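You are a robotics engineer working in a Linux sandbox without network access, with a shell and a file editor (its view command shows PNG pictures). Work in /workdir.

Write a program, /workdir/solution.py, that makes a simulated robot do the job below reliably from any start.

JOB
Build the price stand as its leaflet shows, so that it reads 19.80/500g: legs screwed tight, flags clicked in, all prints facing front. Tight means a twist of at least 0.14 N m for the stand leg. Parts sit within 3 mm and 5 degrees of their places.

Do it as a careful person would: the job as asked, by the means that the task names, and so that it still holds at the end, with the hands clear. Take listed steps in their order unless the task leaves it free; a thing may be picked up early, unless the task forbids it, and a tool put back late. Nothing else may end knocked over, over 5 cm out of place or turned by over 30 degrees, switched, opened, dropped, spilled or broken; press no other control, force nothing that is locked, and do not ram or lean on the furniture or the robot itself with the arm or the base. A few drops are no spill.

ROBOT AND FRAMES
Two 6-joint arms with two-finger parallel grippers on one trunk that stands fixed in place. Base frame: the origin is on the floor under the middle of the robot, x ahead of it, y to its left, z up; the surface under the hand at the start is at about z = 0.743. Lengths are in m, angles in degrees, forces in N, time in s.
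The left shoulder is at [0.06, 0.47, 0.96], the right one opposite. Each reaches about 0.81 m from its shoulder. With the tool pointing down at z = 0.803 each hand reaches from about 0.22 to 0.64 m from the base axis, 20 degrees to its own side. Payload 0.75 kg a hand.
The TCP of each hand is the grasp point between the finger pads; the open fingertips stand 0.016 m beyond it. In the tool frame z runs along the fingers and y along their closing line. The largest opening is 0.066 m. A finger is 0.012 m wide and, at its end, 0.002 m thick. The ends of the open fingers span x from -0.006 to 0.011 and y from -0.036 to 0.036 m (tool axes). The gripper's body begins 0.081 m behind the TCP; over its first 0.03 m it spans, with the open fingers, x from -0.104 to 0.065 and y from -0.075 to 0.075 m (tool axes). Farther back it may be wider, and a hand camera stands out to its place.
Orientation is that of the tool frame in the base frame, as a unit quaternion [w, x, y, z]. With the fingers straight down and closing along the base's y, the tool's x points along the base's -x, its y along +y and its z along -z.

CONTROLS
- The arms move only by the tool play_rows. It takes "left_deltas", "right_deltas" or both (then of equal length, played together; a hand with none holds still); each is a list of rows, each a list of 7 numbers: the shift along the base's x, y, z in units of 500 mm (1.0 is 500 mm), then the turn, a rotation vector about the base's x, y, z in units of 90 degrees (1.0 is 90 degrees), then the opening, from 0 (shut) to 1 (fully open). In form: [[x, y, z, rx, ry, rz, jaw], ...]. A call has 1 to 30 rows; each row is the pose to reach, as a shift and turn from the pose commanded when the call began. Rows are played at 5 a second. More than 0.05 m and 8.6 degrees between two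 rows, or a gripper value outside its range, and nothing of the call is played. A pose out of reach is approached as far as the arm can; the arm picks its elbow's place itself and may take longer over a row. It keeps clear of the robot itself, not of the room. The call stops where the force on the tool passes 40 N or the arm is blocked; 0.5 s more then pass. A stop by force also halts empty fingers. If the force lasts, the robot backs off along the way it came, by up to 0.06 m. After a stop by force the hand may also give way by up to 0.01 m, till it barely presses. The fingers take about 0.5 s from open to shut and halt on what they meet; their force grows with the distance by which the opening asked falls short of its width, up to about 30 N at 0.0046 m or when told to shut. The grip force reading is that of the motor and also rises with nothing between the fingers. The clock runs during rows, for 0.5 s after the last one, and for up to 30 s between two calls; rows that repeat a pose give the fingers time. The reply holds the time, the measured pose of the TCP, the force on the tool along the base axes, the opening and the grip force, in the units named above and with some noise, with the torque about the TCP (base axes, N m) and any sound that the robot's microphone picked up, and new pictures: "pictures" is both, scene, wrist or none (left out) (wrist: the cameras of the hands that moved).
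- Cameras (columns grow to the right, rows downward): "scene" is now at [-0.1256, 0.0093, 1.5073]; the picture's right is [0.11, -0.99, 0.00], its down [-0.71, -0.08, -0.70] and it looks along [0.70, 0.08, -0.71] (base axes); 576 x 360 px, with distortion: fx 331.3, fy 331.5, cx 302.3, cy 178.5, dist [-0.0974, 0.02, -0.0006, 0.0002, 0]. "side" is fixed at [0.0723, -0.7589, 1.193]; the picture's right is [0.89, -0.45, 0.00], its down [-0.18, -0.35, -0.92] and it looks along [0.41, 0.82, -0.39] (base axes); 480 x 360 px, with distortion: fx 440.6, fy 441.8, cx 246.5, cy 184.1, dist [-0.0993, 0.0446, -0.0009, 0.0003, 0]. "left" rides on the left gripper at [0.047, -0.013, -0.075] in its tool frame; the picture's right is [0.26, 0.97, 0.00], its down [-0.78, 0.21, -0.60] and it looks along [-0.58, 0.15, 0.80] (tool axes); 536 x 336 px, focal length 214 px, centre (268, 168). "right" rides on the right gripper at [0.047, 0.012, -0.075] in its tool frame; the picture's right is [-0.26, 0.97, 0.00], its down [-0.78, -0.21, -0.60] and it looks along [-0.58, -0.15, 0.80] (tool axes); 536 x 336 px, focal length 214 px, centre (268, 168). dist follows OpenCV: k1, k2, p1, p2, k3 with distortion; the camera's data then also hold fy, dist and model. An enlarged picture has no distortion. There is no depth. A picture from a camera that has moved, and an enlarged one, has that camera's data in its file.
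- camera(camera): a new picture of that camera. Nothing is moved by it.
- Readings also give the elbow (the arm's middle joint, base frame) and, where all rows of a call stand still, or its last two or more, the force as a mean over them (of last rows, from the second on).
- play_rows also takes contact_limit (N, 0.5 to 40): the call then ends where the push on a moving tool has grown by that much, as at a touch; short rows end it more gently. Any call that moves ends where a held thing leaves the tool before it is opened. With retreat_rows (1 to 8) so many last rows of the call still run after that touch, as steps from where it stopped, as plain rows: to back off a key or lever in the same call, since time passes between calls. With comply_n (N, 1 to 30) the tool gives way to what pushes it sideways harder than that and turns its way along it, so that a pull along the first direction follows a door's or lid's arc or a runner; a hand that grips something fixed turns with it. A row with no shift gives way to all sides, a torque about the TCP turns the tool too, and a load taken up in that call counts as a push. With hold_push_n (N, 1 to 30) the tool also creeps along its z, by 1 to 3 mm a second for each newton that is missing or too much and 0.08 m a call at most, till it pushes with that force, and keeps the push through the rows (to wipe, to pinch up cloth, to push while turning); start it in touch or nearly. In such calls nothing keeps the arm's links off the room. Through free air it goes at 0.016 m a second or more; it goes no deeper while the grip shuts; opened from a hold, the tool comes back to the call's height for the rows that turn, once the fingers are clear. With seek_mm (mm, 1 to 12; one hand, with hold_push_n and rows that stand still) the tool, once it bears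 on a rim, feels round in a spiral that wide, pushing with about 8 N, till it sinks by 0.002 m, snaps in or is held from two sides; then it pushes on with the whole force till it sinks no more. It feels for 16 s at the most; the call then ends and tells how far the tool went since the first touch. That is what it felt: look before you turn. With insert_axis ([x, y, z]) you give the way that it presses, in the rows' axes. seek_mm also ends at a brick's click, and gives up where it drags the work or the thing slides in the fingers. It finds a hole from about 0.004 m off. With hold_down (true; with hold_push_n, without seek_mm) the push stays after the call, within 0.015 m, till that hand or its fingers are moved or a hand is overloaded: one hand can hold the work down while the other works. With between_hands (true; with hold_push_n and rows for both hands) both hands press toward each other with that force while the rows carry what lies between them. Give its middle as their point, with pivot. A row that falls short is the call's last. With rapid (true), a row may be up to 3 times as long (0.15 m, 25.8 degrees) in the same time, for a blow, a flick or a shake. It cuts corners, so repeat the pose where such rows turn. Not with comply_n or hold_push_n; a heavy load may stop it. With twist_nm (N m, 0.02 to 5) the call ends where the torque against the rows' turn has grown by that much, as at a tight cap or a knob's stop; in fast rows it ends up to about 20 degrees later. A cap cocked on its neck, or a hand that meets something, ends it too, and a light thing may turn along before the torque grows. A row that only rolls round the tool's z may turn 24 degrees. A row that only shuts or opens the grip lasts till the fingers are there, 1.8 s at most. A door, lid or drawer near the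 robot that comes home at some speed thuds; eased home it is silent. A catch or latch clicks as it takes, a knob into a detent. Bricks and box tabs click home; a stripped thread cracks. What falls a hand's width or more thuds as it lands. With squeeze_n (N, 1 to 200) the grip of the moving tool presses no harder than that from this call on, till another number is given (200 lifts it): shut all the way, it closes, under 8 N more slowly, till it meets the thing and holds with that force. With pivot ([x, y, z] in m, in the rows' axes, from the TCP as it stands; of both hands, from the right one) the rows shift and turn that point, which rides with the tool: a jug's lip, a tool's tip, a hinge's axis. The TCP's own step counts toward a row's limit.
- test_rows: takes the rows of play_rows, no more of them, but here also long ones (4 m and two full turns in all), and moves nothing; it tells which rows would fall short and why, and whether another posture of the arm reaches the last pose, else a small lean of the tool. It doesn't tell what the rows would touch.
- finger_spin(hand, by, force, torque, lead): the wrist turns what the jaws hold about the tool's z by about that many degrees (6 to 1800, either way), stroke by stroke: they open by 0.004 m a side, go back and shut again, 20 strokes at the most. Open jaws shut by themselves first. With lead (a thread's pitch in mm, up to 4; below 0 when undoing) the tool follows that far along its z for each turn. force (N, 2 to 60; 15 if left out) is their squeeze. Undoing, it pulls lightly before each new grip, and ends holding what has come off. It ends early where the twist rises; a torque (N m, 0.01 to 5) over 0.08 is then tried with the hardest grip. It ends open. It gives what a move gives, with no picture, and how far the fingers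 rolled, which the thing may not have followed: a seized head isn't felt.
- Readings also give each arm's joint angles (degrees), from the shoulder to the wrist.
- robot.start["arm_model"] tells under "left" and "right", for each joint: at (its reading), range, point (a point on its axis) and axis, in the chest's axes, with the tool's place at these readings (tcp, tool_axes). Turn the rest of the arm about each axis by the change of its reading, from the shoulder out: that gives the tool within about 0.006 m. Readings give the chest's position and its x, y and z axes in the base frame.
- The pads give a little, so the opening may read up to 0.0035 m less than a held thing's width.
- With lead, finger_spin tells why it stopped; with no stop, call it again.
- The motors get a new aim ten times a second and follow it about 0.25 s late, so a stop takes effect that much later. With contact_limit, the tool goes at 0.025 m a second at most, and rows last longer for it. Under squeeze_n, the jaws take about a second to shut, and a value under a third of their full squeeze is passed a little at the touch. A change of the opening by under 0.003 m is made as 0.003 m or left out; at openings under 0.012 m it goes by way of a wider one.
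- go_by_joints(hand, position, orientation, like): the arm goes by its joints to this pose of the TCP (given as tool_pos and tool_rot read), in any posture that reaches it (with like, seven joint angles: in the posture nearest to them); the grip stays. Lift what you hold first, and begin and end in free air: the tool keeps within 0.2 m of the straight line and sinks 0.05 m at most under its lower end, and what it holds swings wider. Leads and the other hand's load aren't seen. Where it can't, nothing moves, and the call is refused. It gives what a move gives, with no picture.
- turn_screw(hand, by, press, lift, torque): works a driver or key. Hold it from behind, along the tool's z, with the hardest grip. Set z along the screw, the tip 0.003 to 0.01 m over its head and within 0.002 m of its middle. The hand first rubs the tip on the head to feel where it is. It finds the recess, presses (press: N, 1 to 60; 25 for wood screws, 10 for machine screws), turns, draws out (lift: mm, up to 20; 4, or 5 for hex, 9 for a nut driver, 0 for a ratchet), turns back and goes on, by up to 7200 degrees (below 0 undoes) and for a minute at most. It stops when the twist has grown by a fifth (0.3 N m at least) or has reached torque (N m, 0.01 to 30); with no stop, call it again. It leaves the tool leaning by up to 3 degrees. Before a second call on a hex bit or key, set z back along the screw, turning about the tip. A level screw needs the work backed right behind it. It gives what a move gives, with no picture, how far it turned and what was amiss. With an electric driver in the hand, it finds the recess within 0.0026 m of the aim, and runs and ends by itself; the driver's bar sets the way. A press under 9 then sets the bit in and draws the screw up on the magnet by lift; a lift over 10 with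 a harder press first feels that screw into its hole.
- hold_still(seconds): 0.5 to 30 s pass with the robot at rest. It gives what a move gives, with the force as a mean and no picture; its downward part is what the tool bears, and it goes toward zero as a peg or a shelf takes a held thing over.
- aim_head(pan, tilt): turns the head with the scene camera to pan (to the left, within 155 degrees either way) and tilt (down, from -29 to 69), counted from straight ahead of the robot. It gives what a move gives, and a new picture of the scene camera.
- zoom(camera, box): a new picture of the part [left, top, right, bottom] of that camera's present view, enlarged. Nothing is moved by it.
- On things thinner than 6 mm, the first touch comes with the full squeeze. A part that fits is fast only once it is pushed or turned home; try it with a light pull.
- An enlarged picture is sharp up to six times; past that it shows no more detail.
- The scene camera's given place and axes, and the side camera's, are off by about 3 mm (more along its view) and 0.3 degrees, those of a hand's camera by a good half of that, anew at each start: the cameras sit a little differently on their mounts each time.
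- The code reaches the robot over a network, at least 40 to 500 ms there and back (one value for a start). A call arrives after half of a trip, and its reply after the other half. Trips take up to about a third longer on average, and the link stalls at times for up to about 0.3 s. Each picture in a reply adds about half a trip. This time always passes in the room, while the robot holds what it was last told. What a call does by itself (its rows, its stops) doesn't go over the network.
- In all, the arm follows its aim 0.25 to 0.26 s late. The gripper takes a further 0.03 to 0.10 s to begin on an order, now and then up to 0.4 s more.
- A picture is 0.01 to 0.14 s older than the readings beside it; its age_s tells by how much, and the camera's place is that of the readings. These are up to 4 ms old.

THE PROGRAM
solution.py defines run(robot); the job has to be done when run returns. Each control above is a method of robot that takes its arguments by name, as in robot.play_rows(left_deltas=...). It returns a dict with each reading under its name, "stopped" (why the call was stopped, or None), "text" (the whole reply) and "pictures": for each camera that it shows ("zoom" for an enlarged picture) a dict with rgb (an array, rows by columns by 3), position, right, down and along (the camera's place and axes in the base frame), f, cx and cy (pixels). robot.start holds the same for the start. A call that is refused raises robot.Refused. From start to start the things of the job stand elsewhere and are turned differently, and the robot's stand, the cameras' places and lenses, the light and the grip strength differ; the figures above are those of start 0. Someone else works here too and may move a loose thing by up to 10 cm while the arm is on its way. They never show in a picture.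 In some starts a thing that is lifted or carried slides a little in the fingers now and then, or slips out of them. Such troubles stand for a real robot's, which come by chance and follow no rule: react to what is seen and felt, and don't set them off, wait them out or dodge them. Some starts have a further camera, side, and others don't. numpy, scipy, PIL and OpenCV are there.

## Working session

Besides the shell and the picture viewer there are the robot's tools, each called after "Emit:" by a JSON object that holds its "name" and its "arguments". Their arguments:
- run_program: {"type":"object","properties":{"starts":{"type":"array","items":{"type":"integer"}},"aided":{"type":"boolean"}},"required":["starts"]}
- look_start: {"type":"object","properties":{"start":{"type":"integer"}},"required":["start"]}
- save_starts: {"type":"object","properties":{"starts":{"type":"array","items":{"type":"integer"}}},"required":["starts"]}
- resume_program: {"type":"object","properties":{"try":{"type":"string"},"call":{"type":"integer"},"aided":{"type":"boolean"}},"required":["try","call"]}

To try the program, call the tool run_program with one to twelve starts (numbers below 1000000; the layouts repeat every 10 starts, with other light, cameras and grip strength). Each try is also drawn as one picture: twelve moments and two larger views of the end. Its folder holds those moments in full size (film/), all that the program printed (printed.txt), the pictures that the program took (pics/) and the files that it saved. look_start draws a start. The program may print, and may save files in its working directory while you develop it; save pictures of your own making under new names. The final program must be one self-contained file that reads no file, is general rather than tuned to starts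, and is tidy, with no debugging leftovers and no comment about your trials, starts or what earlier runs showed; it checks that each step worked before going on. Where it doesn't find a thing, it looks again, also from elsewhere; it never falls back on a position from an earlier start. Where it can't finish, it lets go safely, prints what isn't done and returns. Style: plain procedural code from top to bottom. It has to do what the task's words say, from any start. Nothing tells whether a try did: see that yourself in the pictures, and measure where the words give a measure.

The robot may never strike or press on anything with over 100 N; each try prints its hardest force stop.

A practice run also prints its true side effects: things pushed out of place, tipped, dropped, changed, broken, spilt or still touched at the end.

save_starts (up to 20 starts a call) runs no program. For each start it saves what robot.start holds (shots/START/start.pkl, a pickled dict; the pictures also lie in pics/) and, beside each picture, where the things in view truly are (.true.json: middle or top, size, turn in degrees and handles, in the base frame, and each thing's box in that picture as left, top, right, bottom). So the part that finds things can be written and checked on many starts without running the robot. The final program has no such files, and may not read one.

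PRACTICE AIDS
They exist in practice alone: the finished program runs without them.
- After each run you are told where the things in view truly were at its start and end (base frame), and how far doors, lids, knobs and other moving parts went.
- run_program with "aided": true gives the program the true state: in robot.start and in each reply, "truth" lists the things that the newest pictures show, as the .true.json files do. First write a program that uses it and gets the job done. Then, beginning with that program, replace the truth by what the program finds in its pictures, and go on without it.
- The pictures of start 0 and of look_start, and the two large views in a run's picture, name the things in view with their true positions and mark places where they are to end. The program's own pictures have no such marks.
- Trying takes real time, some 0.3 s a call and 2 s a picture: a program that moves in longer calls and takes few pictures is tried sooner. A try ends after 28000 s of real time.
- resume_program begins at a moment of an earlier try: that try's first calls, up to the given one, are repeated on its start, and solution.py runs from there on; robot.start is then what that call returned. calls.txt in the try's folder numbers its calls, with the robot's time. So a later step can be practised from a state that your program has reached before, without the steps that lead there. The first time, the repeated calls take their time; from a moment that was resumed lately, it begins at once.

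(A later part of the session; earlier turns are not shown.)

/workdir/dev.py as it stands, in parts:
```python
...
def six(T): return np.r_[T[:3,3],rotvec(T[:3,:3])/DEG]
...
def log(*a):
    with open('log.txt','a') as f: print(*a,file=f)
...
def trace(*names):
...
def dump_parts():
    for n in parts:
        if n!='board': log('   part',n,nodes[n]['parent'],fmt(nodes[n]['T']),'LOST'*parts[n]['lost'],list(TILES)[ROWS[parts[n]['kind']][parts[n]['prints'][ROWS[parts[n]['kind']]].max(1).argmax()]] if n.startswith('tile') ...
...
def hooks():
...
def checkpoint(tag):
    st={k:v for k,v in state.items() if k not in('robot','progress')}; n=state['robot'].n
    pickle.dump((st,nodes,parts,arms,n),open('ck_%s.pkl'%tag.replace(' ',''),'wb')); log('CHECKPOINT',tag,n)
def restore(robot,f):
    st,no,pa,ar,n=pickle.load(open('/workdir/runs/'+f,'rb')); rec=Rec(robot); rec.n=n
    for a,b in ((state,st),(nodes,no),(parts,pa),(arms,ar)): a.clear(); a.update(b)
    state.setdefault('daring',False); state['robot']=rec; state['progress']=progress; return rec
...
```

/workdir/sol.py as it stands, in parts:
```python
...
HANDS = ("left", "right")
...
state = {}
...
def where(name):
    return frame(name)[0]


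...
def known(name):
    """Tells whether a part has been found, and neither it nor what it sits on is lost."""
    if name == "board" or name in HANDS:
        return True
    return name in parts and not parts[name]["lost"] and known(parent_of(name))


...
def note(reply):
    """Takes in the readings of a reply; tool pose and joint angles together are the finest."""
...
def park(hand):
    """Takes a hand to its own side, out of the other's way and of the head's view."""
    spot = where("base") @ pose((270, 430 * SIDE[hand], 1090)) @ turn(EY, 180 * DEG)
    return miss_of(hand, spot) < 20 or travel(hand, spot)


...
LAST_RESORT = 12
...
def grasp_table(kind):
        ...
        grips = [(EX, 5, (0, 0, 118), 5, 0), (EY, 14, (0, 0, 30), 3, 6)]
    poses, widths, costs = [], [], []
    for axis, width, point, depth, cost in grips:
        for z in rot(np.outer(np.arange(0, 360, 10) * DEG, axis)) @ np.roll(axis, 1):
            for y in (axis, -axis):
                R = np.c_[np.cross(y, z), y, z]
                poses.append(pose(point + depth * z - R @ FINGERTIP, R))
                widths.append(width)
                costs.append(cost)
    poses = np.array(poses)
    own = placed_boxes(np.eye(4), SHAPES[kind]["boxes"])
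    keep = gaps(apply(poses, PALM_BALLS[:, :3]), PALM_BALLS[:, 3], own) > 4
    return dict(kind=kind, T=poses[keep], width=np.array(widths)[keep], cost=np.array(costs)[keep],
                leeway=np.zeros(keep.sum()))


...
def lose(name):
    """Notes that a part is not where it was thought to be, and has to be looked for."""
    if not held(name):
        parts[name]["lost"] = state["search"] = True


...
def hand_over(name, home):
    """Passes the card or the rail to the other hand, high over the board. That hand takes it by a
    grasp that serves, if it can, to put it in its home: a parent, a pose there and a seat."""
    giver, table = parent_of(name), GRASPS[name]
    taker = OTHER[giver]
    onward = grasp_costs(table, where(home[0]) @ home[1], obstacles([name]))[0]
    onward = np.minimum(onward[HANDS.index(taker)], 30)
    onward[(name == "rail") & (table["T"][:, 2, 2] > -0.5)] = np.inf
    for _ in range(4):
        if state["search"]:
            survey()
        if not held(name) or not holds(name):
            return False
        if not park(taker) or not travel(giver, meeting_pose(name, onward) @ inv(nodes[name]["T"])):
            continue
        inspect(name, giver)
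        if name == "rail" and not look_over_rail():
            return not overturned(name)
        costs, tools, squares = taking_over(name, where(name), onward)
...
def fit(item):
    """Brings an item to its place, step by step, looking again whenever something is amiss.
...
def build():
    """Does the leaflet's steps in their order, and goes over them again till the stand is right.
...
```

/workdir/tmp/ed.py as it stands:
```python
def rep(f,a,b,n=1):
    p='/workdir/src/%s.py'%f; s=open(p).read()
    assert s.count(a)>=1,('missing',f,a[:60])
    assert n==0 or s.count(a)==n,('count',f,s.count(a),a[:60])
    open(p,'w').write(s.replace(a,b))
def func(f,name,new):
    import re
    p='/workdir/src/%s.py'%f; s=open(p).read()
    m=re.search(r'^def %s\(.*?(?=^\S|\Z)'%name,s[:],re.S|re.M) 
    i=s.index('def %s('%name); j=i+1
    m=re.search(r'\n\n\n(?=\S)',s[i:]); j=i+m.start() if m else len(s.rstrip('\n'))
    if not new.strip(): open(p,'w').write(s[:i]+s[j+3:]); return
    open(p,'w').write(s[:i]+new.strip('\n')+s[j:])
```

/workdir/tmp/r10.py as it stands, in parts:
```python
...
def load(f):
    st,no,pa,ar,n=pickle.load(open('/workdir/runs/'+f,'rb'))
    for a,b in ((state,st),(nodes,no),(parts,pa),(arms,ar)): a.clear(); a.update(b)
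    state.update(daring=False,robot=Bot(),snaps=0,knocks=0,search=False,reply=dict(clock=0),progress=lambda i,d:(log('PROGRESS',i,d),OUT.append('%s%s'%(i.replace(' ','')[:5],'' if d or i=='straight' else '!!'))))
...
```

```bash
cd /workdir && cat > tmp/e.py <<'EOF'
from ed import *
rep('p4','''                costs.append(cost)
''','''                costs.append(cost + 10 * (cost >= LAST_RESORT and point[1] * z[1] > 15))
''')
rep('p6','''    onward = np.minimum(onward[HANDS.index(taker)], 30)
    onward[(name == "rail") & (table["T"][:, 2, 2] > -0.5)] = np.inf
''','''    onward = np.minimum(onward[HANDS.index(taker)], 30)
    if name == "rail":
        onward -= (onward == 30) * np.abs(table["T"][:, 1, 3]) / 4
        onward[table["T"][:, 2, 2] > -0.5] = np.inf
''')
EOF
cd tmp && python3 e.py; cd ..; for s in 34 57 77; do timeout 100 ./py tmp/rr.py $s $((s+1)) | cut -c1-260; done
cat > tmp/x15.py <<'EOF'
import sys; sys.path.insert(0,'/workdir')
from dev import *
import traceback
def run(robot):
    hooks(); trace('hand_over','move_from_behind','right_rail','meeting_pose','look_over_rail'); rec=restore(robot,'063_start291/ck_ready.pkl'); sol.note(robot.start)
    _s=sol.survey; count=[0]
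    def survey(*a):
        count[0]+=1
        if count[0]>4: raise RuntimeError('too many surveys')
        _s(*a)
    sol.survey=survey
    try:
        if 'rail' in parts: sol.lose('rail')
        sol.survey(); checkpoint('found'); print('rail',six(where('rail')) if known('rail') else None)
        print(sol.fit('rail'))
        for h in HANDS: sol.park(h)
    except Exception: log(traceback.format_exc()); print(traceback.format_exc()[-600:]); checkpoint('crash')
    dump_parts()
EOF
cp tmp/x15.py solution.py; sed -n 396,402p runs/063_start291/calls.txt; grep -n "CHECKPOINT ready" -B4 runs/063_start291/log.txt | cut -c1-120
```

```text
34 roll 90 slope 0 yaw 181 [80.  3. 19.] True l r gap87/255 HO1(g y-45 z[ 0.6  0.8 -0. ]; t y45 z[ 0.  -0.8 -0.6]) l gap31/136 HO1(g y45 z[ 0.  -0.8 -0.6]; t y1 z[-0.   0.3 -0.9]) rail 4s
57 roll 90 slope 0 yaw 177 [ 19. -36.  19.] True r l gap25/123 HO1(g y0 z[ 1.  -0.2  0. ]; t y45 z[ 0.  -0.5 -0.9]) rail 3s
77 roll -90 slope 6 yaw 155 [ 41. -41.  35.] True r l gap44/209 HO1(g y0 z[-0.9 -0.5  0. ]; t y-45 z[-0.   0.8 -0.6]) r gap84/254 HO1(g y-45 z[-0.   0.8 -0.6]; t y45 z[ 0.  -0.8 -0.6]) r rail 9s
396 677.0 s zoom
397 681.8 s play_rows
398 685.1 s play_rows
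399 685.3 s zoom
400 689.0 s play_rows
401 689.2 s zoom
402 689.5 s zoom
71-  move 43 left 9 miss [3.  3.4 0.9] open 0.0  trim [0. 0. 0.] 
72-  move 44 right 9 miss [-0.1 -0.9 -0.7] open 0.0  trim [0. 0. 0.] 
73-  look 45 right board 0.90 rail 0.42 foot 0.99 card 0.69 leg_1 0.90 tile30_3 1.00
74-# 45 survey -> None cpu 40
75:CHECKPOINT ready 45
```

Emit:
{"name": "resume_program", "arguments": {"try": "063_start291", "call": 398}}

```text
start 291: the program ran to its end; ended at 786 s after 71 calls; force stops 0; side effects: none; picture: runs/064_start291/film.png
truly, at the start (base frame, m): tile rail middle [0.535, -0.01, 0.768], turned -90.0 degrees; yuan tile middle [0.414, -0.189, 0.779], turned 123.0 degrees; number one tile middle [0.659, 0.212, 0.748], turned -84.0 degrees; number nine tile middle [0.527, -0.188, 0.779], turned -118.0 degrees; point tile middle [0.571, -0.235, 0.78], turned -90.0 degrees; number eight tile middle [0.471, 0.266, 0.771], turned -22.0 degrees; number zero tile middle [0.308, -0.139, 0.779], turned -67.0 degrees; weight tile middle [0.455, 0.215, 0.78], turned -90.0 degrees; red name card middle [0.595, -0.01, 0.814], turned -90.0 degrees; stand leg middle [0.359, 0.123, 0.762], turned -84.0 degrees; stand leg middle [0.369, -0.157, 0.762], turned -70.0 degrees; orange star flag middle [0.33, 0.05, 0.832], turned -90.0 degrees; green round flag middle [0.33, -0.07, 0.831], turned -90.0 degrees; number five tile middle [0.339, -0.235, 0.78], turned -90.0 degrees; number three tile middle [0.397, 0.215, 0.78], turned -90.0 degrees; stand foot middle [0.43, -0.01, 0.763], turned -90.0 degrees
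truly, at the end (base frame, m): tile rail middle [0.431, -0.008, 0.83], turned -90.0 degrees; yuan tile middle [0.414, -0.189, 0.779], turned 123.0 degrees; number one tile middle [0.659, 0.212, 0.748], turned -84.0 degrees; number nine tile middle [0.528, -0.188, 0.779], turned -118.0 degrees; point tile middle [0.571, -0.235, 0.78], turned -90.0 degrees; number eight tile middle [0.471, 0.266, 0.771], turned -22.0 degrees; number zero tile middle [0.308, -0.139, 0.779], turned -67.0 degrees; weight tile middle [0.456, 0.215, 0.78], turned -90.0 degrees; red name card middle [0.595, -0.01, 0.814], turned -90.0 degrees; stand leg middle [0.43, 0.071, 0.795], turned 32.0 degrees; stand leg middle [0.431, -0.089, 0.795], turned -82.0 degrees; orange star flag middle [0.33, 0.05, 0.832], turned -90.0 degrees; green round flag middle [0.33, -0.07, 0.831], turned -90.0 degrees; clear divider middle [0.39, -0.436, 0.79], turned 0.0 degrees; clear divider middle [0.39, -0.474, 0.79], turned 0.0 degrees; clear divider middle [0.39, -0.398, 0.79], turned 0.0 degrees
rail [ 45.36  13.19  30.32 -14.92 113.12   8.79]
True
```

```bash
cd /workdir; cut -c1-170 runs/064_start291/log.txt | head -90
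```

```text
# 45 t=685 lose rail
# 45 t=685 survey
  move 46 right 9 miss [ 0.9 -1.   1.4] open 0.0  trim [0. 0. 0.] 
  look 49 scene board 0.95 *card 0.87
  look 50 scene board 0.95 foot 0.97 card 0.62 star 0.91 round 0.92 leg_0 0.71 leg_1 0.74 tile44 0.87 tile30_0 0.86 tile30_1 0.88 tile30_2 0.84 tile16 0.86
## 51 t=688 adopt {kind=rail rest=fallen mark=1.59}
# 51 survey -> None cpu 5
CHECKPOINT found 51
# 51 t=688 fit rail
## 51 t=688 plan rail [ 45.4  13.2  30.3 -14.9 113.1   8.8]
## 51 plan -> {hand=left tool=[ 52.3  70.4  35.3  83.3 126.5 -59.6] width=34 cost=20.59 target=[ 45.4  13.2  30.3 -14.9 113.1   8.8] final=True} cpu 1
## 51 t=688 grip rail {hand=left tool=[ 52.3  70.4  35.3  83.3 126.5 -59.6] width=34 cost=20.59 target=[ 45.4  13.2  30.3 -14.9 113.1   8.8] final=True} <function carry_o
  move 52 left 14 miss [ 0.  -2.2 -1.1] open 42.6  trim [0. 0. 0.] 
  look 54 scene board 0.99 *card 0.88
  look 55 scene board 0.94 foot 0.99 card 0.82 star 0.93 round 0.94 leg_0 0.84 leg_1 0.90 tile44 0.85 tile30_0 0.88 tile30_1 0.81 tile16 0.62 *rail 0.92
  look 56 left board 0.92 foot 0.82 card 0.74 round 0.95 leg_0 0.78 leg_1 0.94 tile30_2 1.00 tile30_4 0.94 tile30_5 0.96 tile16 0.82 *rail 0.98
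  move 57 left 5 miss [ 1.  -0.7 -0.1] open 42.6  trim [-0.1  1.3  0.4] 
  look 58 scene board 0.94 foot 0.99 card 0.82 star 0.94 round 0.94 leg_0 0.82 leg_1 0.88 tile44 0.84 tile30_0 0.88 tile30_1 0.78 tile16 0.66 *rail 0.92
  look 59 left board 0.72 foot 0.96 card 0.93 leg_0 0.81 leg_1 0.92 tile30_2 1.00 tile30_4 0.92 *rail 1.00
  move 60 left 3 miss [ 1.  -0.5  2.6] open 42.6  trim [-0.6  0.9  0.3] 
  look 61 scene board 0.94 foot 0.99 card 0.81 star 0.93 round 0.94 leg_0 0.83 leg_1 0.90 tile44 0.82 tile30_0 0.88 tile30_1 0.81 tile16 0.65 *rail 0.91
  look 62 left board 0.83 foot 0.98 card 0.94 leg_0 0.88 leg_1 0.92 tile30_2 0.96 tile30_4 0.88 *rail 0.99
  move 63 left 1 miss [ 1.   0.7 -2.8] open 42.6  trim [-0.9  0.7 -1.5] 
  look 64 scene board 0.94 foot 0.99 card 0.81 star 0.94 round 0.95 leg_0 0.83 leg_1 0.91 tile44 0.83 tile30_0 0.88 tile30_1 0.84 tile16 0.69 *rail 0.92
  look 65 left board 0.77 foot 0.85 card 0.90 leg_0 0.95 leg_1 0.98 tile30_2 0.98 tile30_4 0.89 *rail 1.00
## 66 grip -> True cpu 4
## 66 t=715 way_out rail
## 66 way_out -> [0. 0. 0.] cpu 0
  move 67 left 6 miss [-0.1  0.4 -5.2] open 33.9 [ 44.1  13.7  58.9 -14.9 113.5  10.1] inhand [-35.7 -17.   42.9 -83.7 -39.  -39. ] trim [-0.9  0.7 -1.5] 
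  look 68 scene board 0.93 foot 0.99 card 0.80 star 0.93 round 0.94 leg_0 0.84 leg_1 0.86 tile44 0.88 tile30_0 0.89 tile30_1 0.80 tile16 0.70 *rail 0.94
  look 69 left board 0.93 foot 0.95 card 0.95 round 0.97 leg_0 0.82 leg_1 0.88 tile30_2 0.94 tile30_5 0.75 *rail 0.98
## 69 t=718 right_rail
### 69 t=718 hand_over rail [foot [ 0.  0. 62.  0.  0.  0.] True]
#### 69 t=718 meeting_pose rail ..
#### 69 meeting_pose -> [-27.8  15.4 305.1  34.8  17.1 -40.4] cpu 1
  move 70 left 17 miss [ 0.7  1.3 -6.7] open 33.9 [-27.1  17.2 298.6  35.5  17.3 -40.7] inhand [-35.5 -17.8  42.4 -83.4 -39.9 -38.4] trim [0. 0. 0.] 
  look 71 scene board 0.95 card 0.62 tile30_1 0.85 tile16 0.89 *rail 0.86
  look 72 left board 0.82 foot 1.00 star 0.38 round 1.00 leg_1 0.89 tile30_2 0.91 tile30_3 0.76 tile30_4 0.81 tile30_5 0.81 *rail 0.99
#### 72 t=725 look_over_rail
#### 74 look_over_rail -> True cpu 1
#### 74 t=725 grip rail {hand=right tool=[-25.5  -4.2 325.7 -57.3 137.8  55.9] width=38}
  move 75 right 11 miss [3.  1.7 0.8] open 46.7  trim [0. 0. 0.] 
  look 77 scene board 1.00 *card 0.94
  look 78 scene board 0.93 card 0.72 tile30_1 0.85 tile16 0.86 *rail 0.88
  look 79 right board 0.96 card 0.81 tile30_1 0.70 tile30_6 0.71 *rail 0.92
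  move 80 right 5 miss [-0.9  0.9  0.4] open 46.7  trim [-1.8 -1.1 -0.6] 
  look 81 scene board 0.96 card 0.75 tile30_1 0.85 tile16 0.81 *rail 0.81
  look 82 right board 0.67 card 0.75 tile30_6 0.75 *rail 0.88
  move 83 right 3 miss [-0.1 -1.3  0.8] open 46.7  trim [-0.3 -1.  -0.6] 
  look 84 scene board 0.94 card 0.63 tile30_1 0.86 tile16 0.78 *rail 0.87
  look 85 right board 0.71 card 0.66 tile30_6 0.84 *rail 0.89
  move 86 right 1 miss [-0.9 -0.7 -0.9] open 46.7  trim [-0.1  0.4 -0.9] 
  look 87 scene board 0.95 card 0.74 tile30_1 0.85 tile16 0.86 *rail 0.85
  look 88 right board 0.79 card 0.62 tile30_6 0.82 *rail 0.88
#### 89 grip -> True cpu 2
  move 91 left 6 miss [ 1.3  0.9 -0.8] open 42.9  trim [-1.  0.  1.] 
### 91 hand_over -> True cpu 4
### 91 t=747 plan rail [-24.5   1.1  62.    0.    0.    0.3]
### 91 plan -> {hand=right tool=[-23.9  -5.  326.6 -57.8 137.4  55.4] width=38 cost=3.37 target=[-24.5   1.1  62.    0.    0.    0.3] final=True} cpu 0
## 91 right_rail -> True cpu 4
## 91 t=747 plan rail [-24.6   1.1  62.    0.    0.    0.3]
## 91 plan -> {hand=right tool=[-23.9  -5.  326.6 -57.8 137.4  55.4] width=38 cost=3.37 target=[-24.6   1.1  62.    0.    0.    0.3] final=True} cpu 0
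## 91 t=747 put rail foot [ 0.  0. 62.  0.  0.  0.] 13.00
  move 93 left 26 miss [ 1.  -0.7 -0.9] open 42.9  trim [0. 0. 0.] 
  move 94 right 9 miss [ 1.4 -1.1 -2.4] open 37.7 [-23.3  -0.5  92.4  -0.3   0.2   0.4] inhand [   5.6    0.    32.8  122.  -122.   -10.7] trim [0. 0. 0.] 
  look 96 scene board 0.94 foot 0.99 card 1.00 star 0.92 round 0.94 leg_0 0.85 leg_1 0.76 *rail 0.90
  look 97 right board 0.98 foot 1.00 card 0.70 star 1.00 tile30_0 1.00 tile30_1 0.60 *rail 0.84
  move 98 right 4 miss [-0.  -1.7 -5.1] open 37.7 [-25.6  -0.1  74.3  -0.3   0.2   0.2] inhand [   5.1   -0.3   33.   122.2 -123.   -11.6] trim [-0.6  0.6  1.3] 
  look 99 scene board 0.99 foot 1.00 star 0.94 round 0.93 leg_0 1.00 leg_1 1.00 *rail 0.90
  look 100 right board 0.96 foot 1.00 card 1.00 star 1.00 tile30_0 0.84 tile30_1 0.78 tile30_7 0.86 *rail 0.86
  move 101 right 5 miss [-0.6 -3.2 -6.9] open 37.7 [-25.5  -1.   74.6  -0.4   0.2   0.1] inhand [   5.    -0.4   32.9  122.3 -123.1  -11.5] trim [0.  1.1 3.5] 
  look 102 scene board 0.97 foot 0.99 star 0.93 round 0.92 leg_0 1.00 leg_1 0.89 *rail 0.89
  look 103 right board 0.98 foot 1.00 card 0.98 star 1.00 tile30_0 0.79 tile30_1 0.57 tile30_7 0.68 *rail 0.85
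  move 104 right 5 miss [ 0.3 -1.  -5. ] open 37.7 [-24.    2.5  78.1  -0.    0.2   0.4] inhand [   5.    -0.4   32.9  122.3 -123.1  -11.5] trim [0.6 2.2 5. ] 
  look 105 scene board 0.93 foot 0.99 card 1.00 star 0.93 round 0.94 leg_0 0.95 leg_1 0.93 *rail 0.90
  look 106 right board 0.98 foot 1.00 card 0.93 star 1.00 tile30_0 0.84 *rail 0.85
  move 107 right 4 miss [ 0.7 -1.3 -4.7] open 37.7 [-23.6   1.4  68.2   0.1  -0.2   0.3] inhand [   5.1   -0.4   33.   122.3 -123.1  -11.5] trim [0.3 1.4 4.9] 
  move 108 right 2 miss [ 0.7 -1.2  0.1] open 37.7 [-23.5   1.5  64.    0.3  -0.4   0.4] inhand [   5.1   -0.4   33.   122.3 -123.1  -11.5] trim [0.3 1.4 4.9] 
  look 109 scene board 0.99 foot 1.00 star 0.93 round 0.92 *rail 0.95
  look 110 right board 0.98 foot 1.00 card 1.00 tile30_0 1.00 tile30_1 0.53 tile30_7 0.71 *rail 0.85
### 110 t=774 let_go rail foot [ 0.  0. 62.  0.  0.  0.] True
  move 113 right 7 miss [ 0.7 -0.2 -0.7] open 46.7  trim [0.3 1.4 4.9] 
  look 114 scene board 0.96 foot 0.99 card 0.90 star 0.94 round 0.96 tile44 0.74 tile30_0 0.89 tile30_1 0.73 tile30_2 0.92 tile16 0.57 *rail 1.00
  look 115 right board 0.96 foot 1.00 card 0.96 star 1.00 tile30_0 0.97 tile30_1 0.81 tile30_7 0.71 *rail 0.82
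### 115 let_go -> None cpu 1
## 115 put -> True cpu 3
# 115 fit -> True cpu 12
PROGRESS rail True 780.1
   part card board [140.4  -0.1   0.8   0.   -0.1   0. ]  
   part star board [-125.    60.1   16.3    0.1   -0.     0.1]  
```

View /workdir/runs/064_start291/film.png

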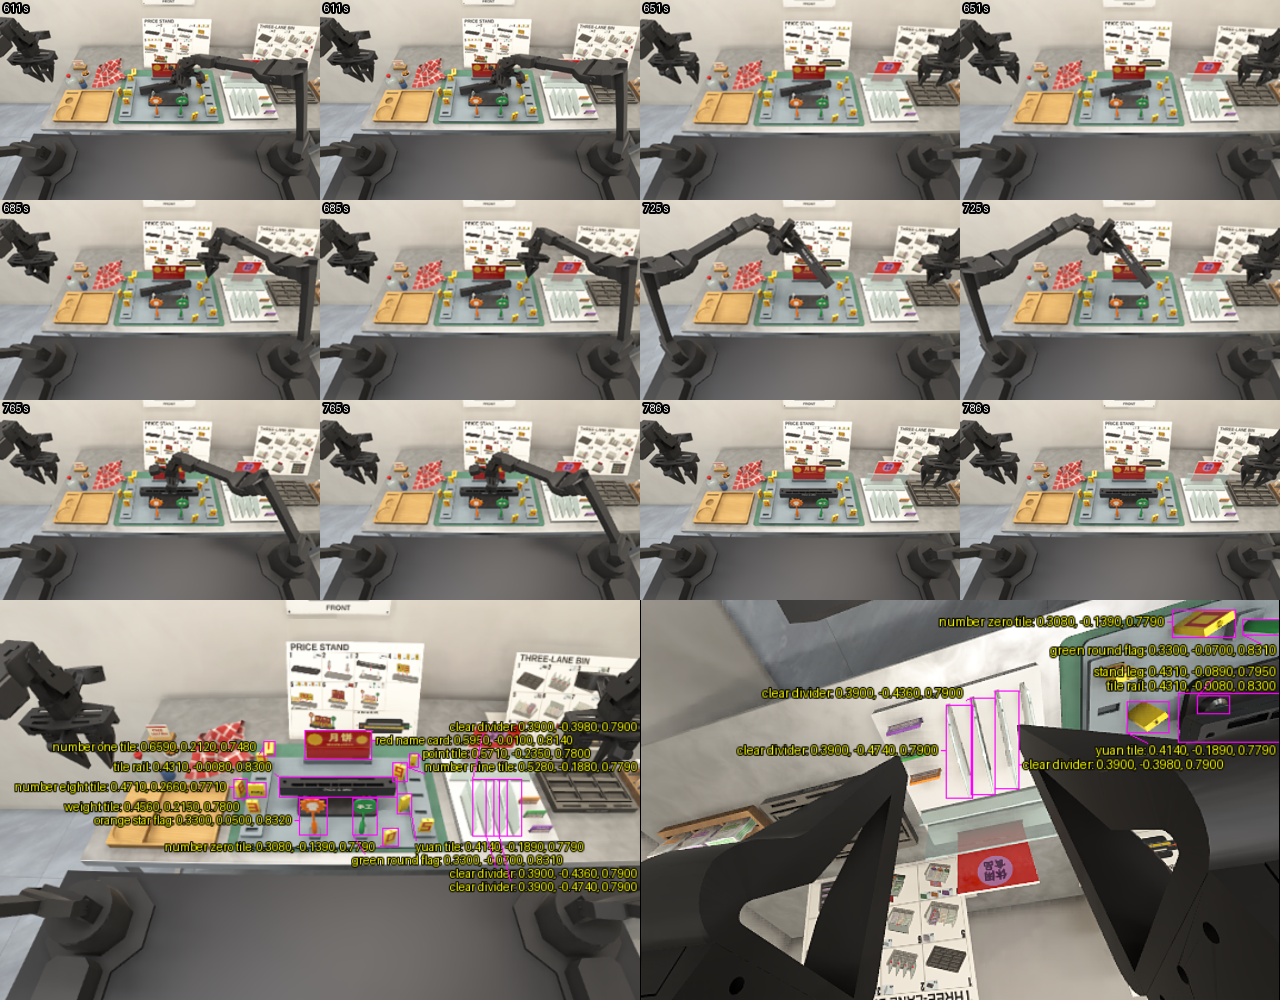

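```bash
cd /workdir && cat > tmp/x16.py <<'EOF'
import sys; sys.path.insert(0,'/workdir')
from dev import *
import traceback
def run(robot):
    hooks(); trace('hand_over','move_from_behind','right_rail','meeting_pose','look_over_rail'); rec=restore(robot,'045_start238/ck_rightleg.pkl')
    cov,no,pa,ar,v,last=pickle.load(open('/workdir/runs/045_start238/ov/0542.pkl','rb'))
    for a,b in ((nodes,no),(parts,pa),(arms,ar)): a.clear(); a.update(b)
    state['cov']=cov.astype(float); rec.n=539; sol.note(robot.start)
    _s=sol.survey; count=[0]
    def survey(*a):
        count[0]+=1
        if count[0]>7: raise RuntimeError('too many surveys')
        _s(*a)
    sol.survey=survey; sol.fit_leg=lambda item: True; sol.clear_foot_room=sol.clear_rail_room=lambda: None
    try:
        sol.survey(); checkpoint('found'); print('rail',six(where('rail')) if known('rail') else None)
        print(sol.build())
        for h in HANDS: sol.park(h)
    except Exception: log(traceback.format_exc()); print(traceback.format_exc()[-600:]); checkpoint('crash')
    dump_parts()
EOF
cp tmp/x16.py solution.py
```

```text
(no output)
```

Emit:
{"name": "resume_program", "arguments": {"try": "045_start238", "call": 539}}

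```text
start 238: the program ran to its end; ended at 1403 s after 217 calls; force stops 0; side effects: none; picture: runs/065_start238/film.png
truly, at the start (base frame, m): tile rail middle [0.582, 0.061, 0.768], turned 91.0 degrees; yuan tile middle [0.491, -0.185, 0.771], turned 48.0 degrees; number one tile middle [0.607, 0.268, 0.779], turned 5.0 degrees; number nine tile middle [0.417, 0.006, 0.779], turned 101.0 degrees; point tile middle [0.621, -0.135, 0.78], turned -90.0 degrees; number eight tile middle [0.348, 0.299, 0.779], turned 85.0 degrees; number zero tile middle [0.566, -0.208, 0.757], turned -120.0 degrees; weight tile middle [0.505, 0.315, 0.78], turned -90.0 degrees; red name card middle [0.645, 0.09, 0.814], turned -90.0 degrees; stand leg middle [0.404, 0.262, 0.762], turned -72.0 degrees; stand leg middle [0.405, -0.065, 0.782], turned -90.0 degrees; orange star flag middle [0.38, 0.15, 0.832], turned -90.0 degrees; green round flag middle [0.38, 0.03, 0.831], turned -90.0 degrees; number five tile middle [0.389, -0.135, 0.78], turned -90.0 degrees; clear divider middle [0.44, -0.26, 0.79], turned 0.0 degrees; clear divider middle [0.44, -0.298, 0.79], turned 0.0 degrees
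truly, at the end (base frame, m): tile rail middle [0.403, 0.139, 0.784], turned -133.0 degrees; yuan tile middle [0.491, -0.185, 0.771], turned 48.0 degrees; number one tile middle [0.37, 0.069, 0.767], turned 6.0 degrees; number nine tile middle [0.373, -0.017, 0.779], turned -1.0 degrees; point tile middle [0.621, -0.135, 0.78], turned -90.0 degrees; number eight tile middle [0.348, 0.3, 0.779], turned 85.0 degrees; number zero tile middle [0.566, -0.208, 0.757], turned -120.0 degrees; weight tile middle [0.505, 0.316, 0.78], turned -90.0 degrees; red name card middle [0.645, 0.09, 0.814], turned -90.0 degrees; stand leg middle [0.48, 0.172, 0.795], turned 140.0 degrees; stand leg middle [0.475, 0.013, 0.795], turned -131.0 degrees; orange star flag middle [0.368, 0.157, 0.833], turned -156.0 degrees; green round flag middle [0.39, 0.022, 0.831], turned -91.0 degrees; stand foot middle [0.478, 0.092, 0.763], turned -92.0 degrees; parts board middle [0.505, 0.091, 0.756], turned -90.0 degrees; number three tile middle [0.447, 0.316, 0.78], turned -90.0 degrees
rail [-101.29   49.08   49.92  -65.96 -166.28    3.16]
             ~~~~~~~~~~~~^^^^^^
  File "/workdir/sol.py", line 2890, in fit_on_stand
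    if not is_seated(item) and fit(item) and item == "card":
                               ~~~^^^^^^
  File "/workdir/dev.py", line 114, in wrap
    r=_f(*a); t=tag(*a)
  File "/workdir/dev.py", line 93, in wrap
    try: r=_f(*a,**k)
           ~~^^^^^^^^
  File "/workdir/sol.py", line 2841, in fit
    survey()
    ~~~~~~^^
  File "solution.py", line 12, in survey
    if count[0]>7: raise RuntimeError('too many surveys')
                   ^^^^^^^^^^^^^^^^^^^^^^^^^^^^^^^^^^^^^^
RuntimeError: too many surveys
```

```bash
cd /workdir; cut -c1-170 runs/065_start238/log.txt | grep -v "  move \|  look" | head -70; grep -n "look" runs/065_start238/log.txt | head -12 | cut -c1-170
```

```text
# 539 t=939 survey
## 542 t=939 lose star
## 544 t=939 lose tile30 2
## 547 t=939 adopt {kind=rail rest=fallen mark=1.54}
## 567 t=990 adopt {kind=tile30 rest=leaning mark=1.26}
# 575 survey -> None cpu 12
CHECKPOINT found 575
# 575 t=1008 fit rail
## 575 t=1008 plan rail [-101.3   49.1   49.9  -66.  -166.3    3.2]
## 575 plan -> {hand=left tool=[-87.1  62.   40.4 156.7  63.1 -50.9] width=38 cost=10.72 target=[-101.3   49.1   49.9  -66.  -166.3    3.2] final=True} cpu 0
## 575 t=1008 grip rail {hand=left tool=[-87.1  62.   40.4 156.7  63.1 -50.9] width=38 cost=10.72 target=[-101.3   49.1   49.9  -66.  -166.3    3.2] final=True} <function
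### 579 t=1019 lose tile30 2
## 579 grip -> False cpu 0
## 579 t=1019 survey
### 606 t=1072 adopt {kind=tile30 rest=leaning mark=1.34}
### 609 t=1080 adopt {kind=star rest=board mark=1.65}
## 609 survey -> None cpu 9
## 609 t=1080 plan rail [-101.3   49.    50.   -65.9 -166.2    3.1]
## 609 plan -> {hand=left tool=[ -78.    73.9   40.    66.8 -154.6    6.7] width=38 cost=11.29 target=[-101.3   49.    50.   -65.9 -166.2    3.1] final=True} cpu 0
## 609 t=1080 grip rail {hand=left tool=[ -78.    73.9   40.    66.8 -154.6    6.7] width=38 cost=11.29 target=[-101.3   49.    50.   -65.9 -166.2    3.1] final=True} <fu
### 613 t=1085 lose tile30 2
## 613 grip -> False cpu 1
## 613 t=1085 survey
### 641 t=1142 adopt {kind=tile30 rest=leaning mark=1.34}
## 641 survey -> None cpu 8
## 641 t=1142 plan rail [-101.3   48.9   50.   -65.9 -166.1    3.1]
## 641 plan -> {hand=left tool=[-87.1  61.8  40.5 156.8  63.3 -51.1] width=38 cost=16.81 target=[-101.3   48.9   50.   -65.9 -166.1    3.1] final=True} cpu 0
## 641 t=1142 grip rail {hand=left tool=[-87.1  61.8  40.5 156.8  63.3 -51.1] width=38 cost=16.81 target=[-101.3   48.9   50.   -65.9 -166.1    3.1] final=True} <function
### 645 t=1152 lose tile30 2
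## 645 grip -> False cpu 0
## 645 t=1152 survey
### 666 t=1204 adopt {kind=tile30 rest=leaning mark=1.29}
## 666 survey -> None cpu 5
## 666 t=1204 plan rail [-101.3   48.9   50.1  -65.9 -166.1    3. ]
## 666 plan -> {hand=left tool=[ -79.1   74.9   40.    69.5 -156.6   20.4] width=38 cost=18.12 target=[-101.3   48.9   50.1  -65.9 -166.1    3. ] final=True} cpu 0
## 666 t=1204 grip rail {hand=left tool=[ -79.1   74.9   40.    69.5 -156.6   20.4] width=38 cost=18.12 target=[-101.3   48.9   50.1  -65.9 -166.1    3. ] final=True} <fu
### 669 t=1210 lose tile30 2
## 669 grip -> False cpu 0
## 669 t=1210 survey
### 697 t=1266 adopt {kind=tile30 rest=leaning mark=1.34}
## 697 survey -> None cpu 9
## 697 t=1266 plan rail [-101.3   48.9   50.1  -65.8 -166.1    3. ]
## 697 plan -> {hand=left tool=[-87.1  61.8  40.5 156.8  63.3 -51.1] width=38 cost=19.56 target=[-101.3   48.9   50.1  -65.8 -166.1    3. ] final=True} cpu 0
## 697 t=1266 grip rail {hand=left tool=[-87.1  61.8  40.5 156.8  63.3 -51.1] width=38 cost=19.56 target=[-101.3   48.9   50.1  -65.8 -166.1    3. ] final=True} <function
### 701 t=1277 lose tile30 2
## 701 grip -> False cpu 0
## 701 t=1277 survey
### 728 t=1334 adopt {kind=tile30 rest=leaning mark=1.26}
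## 728 survey -> None cpu 8
## 728 t=1334 plan rail [-101.3   48.9   50.1  -65.8 -166.1    3. ]
## 728 plan -> {hand=left tool=[ -79.1   74.8   40.    69.5 -156.6   20.4] width=38 cost=20.90 target=[-101.3   48.9   50.1  -65.8 -166.1    3. ] final=True} cpu 2
## 728 t=1334 grip rail {hand=left tool=[ -79.1   74.8   40.    69.5 -156.6   20.4] width=38 cost=20.90 target=[-101.3   48.9   50.1  -65.8 -166.1    3. ] final=True} <fu
### 731 t=1341 lose tile30 2
## 731 grip -> False cpu 0
## 731 t=1341 survey
### 752 t=1389 adopt {kind=tile30 rest=leaning mark=1.29}
## 752 survey -> None cpu 5
## 752 t=1389 plan rail [-101.3   48.9   50.1  -65.8 -166.1    3. ]
## 752 plan -> {hand=left tool=[ -70.9   78.9   47.2 -157.1  -67.6    9.4] width=38 cost=28.66 target=[-101.3   48.9   50.1  -65.8 -166.1    3. ] final=True} cpu 1
## 752 t=1389 grip rail {hand=left tool=[ -70.9   78.9   47.2 -157.1  -67.6    9.4] width=38 cost=28.66 target=[-101.3   48.9   50.1  -65.8 -166.1    3. ] final=True} <fu
### 756 t=1402 lose tile30 2
## 756 grip -> False cpu 0
Traceback (most recent call last):
  File "solution.py", line 17, in run
    print(sol.build())
          ~~~~~~~~~^^
  File "/workdir/sol.py", line 2917, in build
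    failed = next((item for item in items[2:] if not fit_on_stand(item)), None)
  File "/workdir/sol.py", line 2917, in <genexpr>
    failed = next((item for item in items[2:] if not fit_on_stand(item)), None)
2:  look 542 scene board 0.85 foot 0.76 round 0.28 leg_0 0.86 leg_1 0.36 tile44 0.75 tile30_1 0.91 *star 0.21
4:  look 543 scene board 0.78 foot 0.71 leg_0 0.68 leg_1 0.34 tile30_6 0.84 *round 0.88
5:  look 544 scene board 0.79 foot 0.72 round 0.87 leg_0 0.70 tile44 0.94 *tile30_2 0.12
7:  look 545 scene board 0.90 foot 0.76 card 0.72 round 0.82 leg_0 0.75 tile44 0.75 tile30_0 0.85 tile30_1 0.87 tile30_6 0.83 tile16 0.92
10:  look 551 left board 0.97 rail 0.87 foot 0.99 card 0.79 leg_0 0.90 tile44 1.00 tile30_1 1.00
13:  look 555 right board 0.94 foot 0.99 card 0.97 leg_1 0.90 tile30_6 0.97
16:  look 558 left board 0.94 card 0.97 tile30_5 1.00 tile30_7 0.66 tile16 0.84
19:  look 561 right board 0.95 rail 0.87 foot 0.97 card 0.54 leg_0 0.82 tile44 0.95 tile30_0 0.91
22:  look 564 left board 0.86 rail 0.95 foot 0.99 card 0.96 round 0.62 leg_1 0.88 tile30_3 0.93
25:  look 569 left board 0.87 rail 0.98 foot 0.96 round 0.85 leg_1 0.89 tile30_2 0.33 tile30_3 0.90
27:  look 572 left board 0.90 tile44 0.99 tile30_0 1.00 tile30_1 0.92
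30:  look 575 right board 0.89 tile30_5 0.97 tile30_6 0.58 tile30_7 0.98 tile16 1.00
```

```bash
cd /workdir; wc -l src/p*.py; cat build.sh
```

```text
   370 src/p1.py
   625 src/p2.py
   286 src/p3.py
   205 src/p4.py
   495 src/p5.py
   651 src/p6.py
   314 src/p7.py
  2946 total
#!/bin/bash
cd /workdir && cat src/p[0-9].py > sol.py
```

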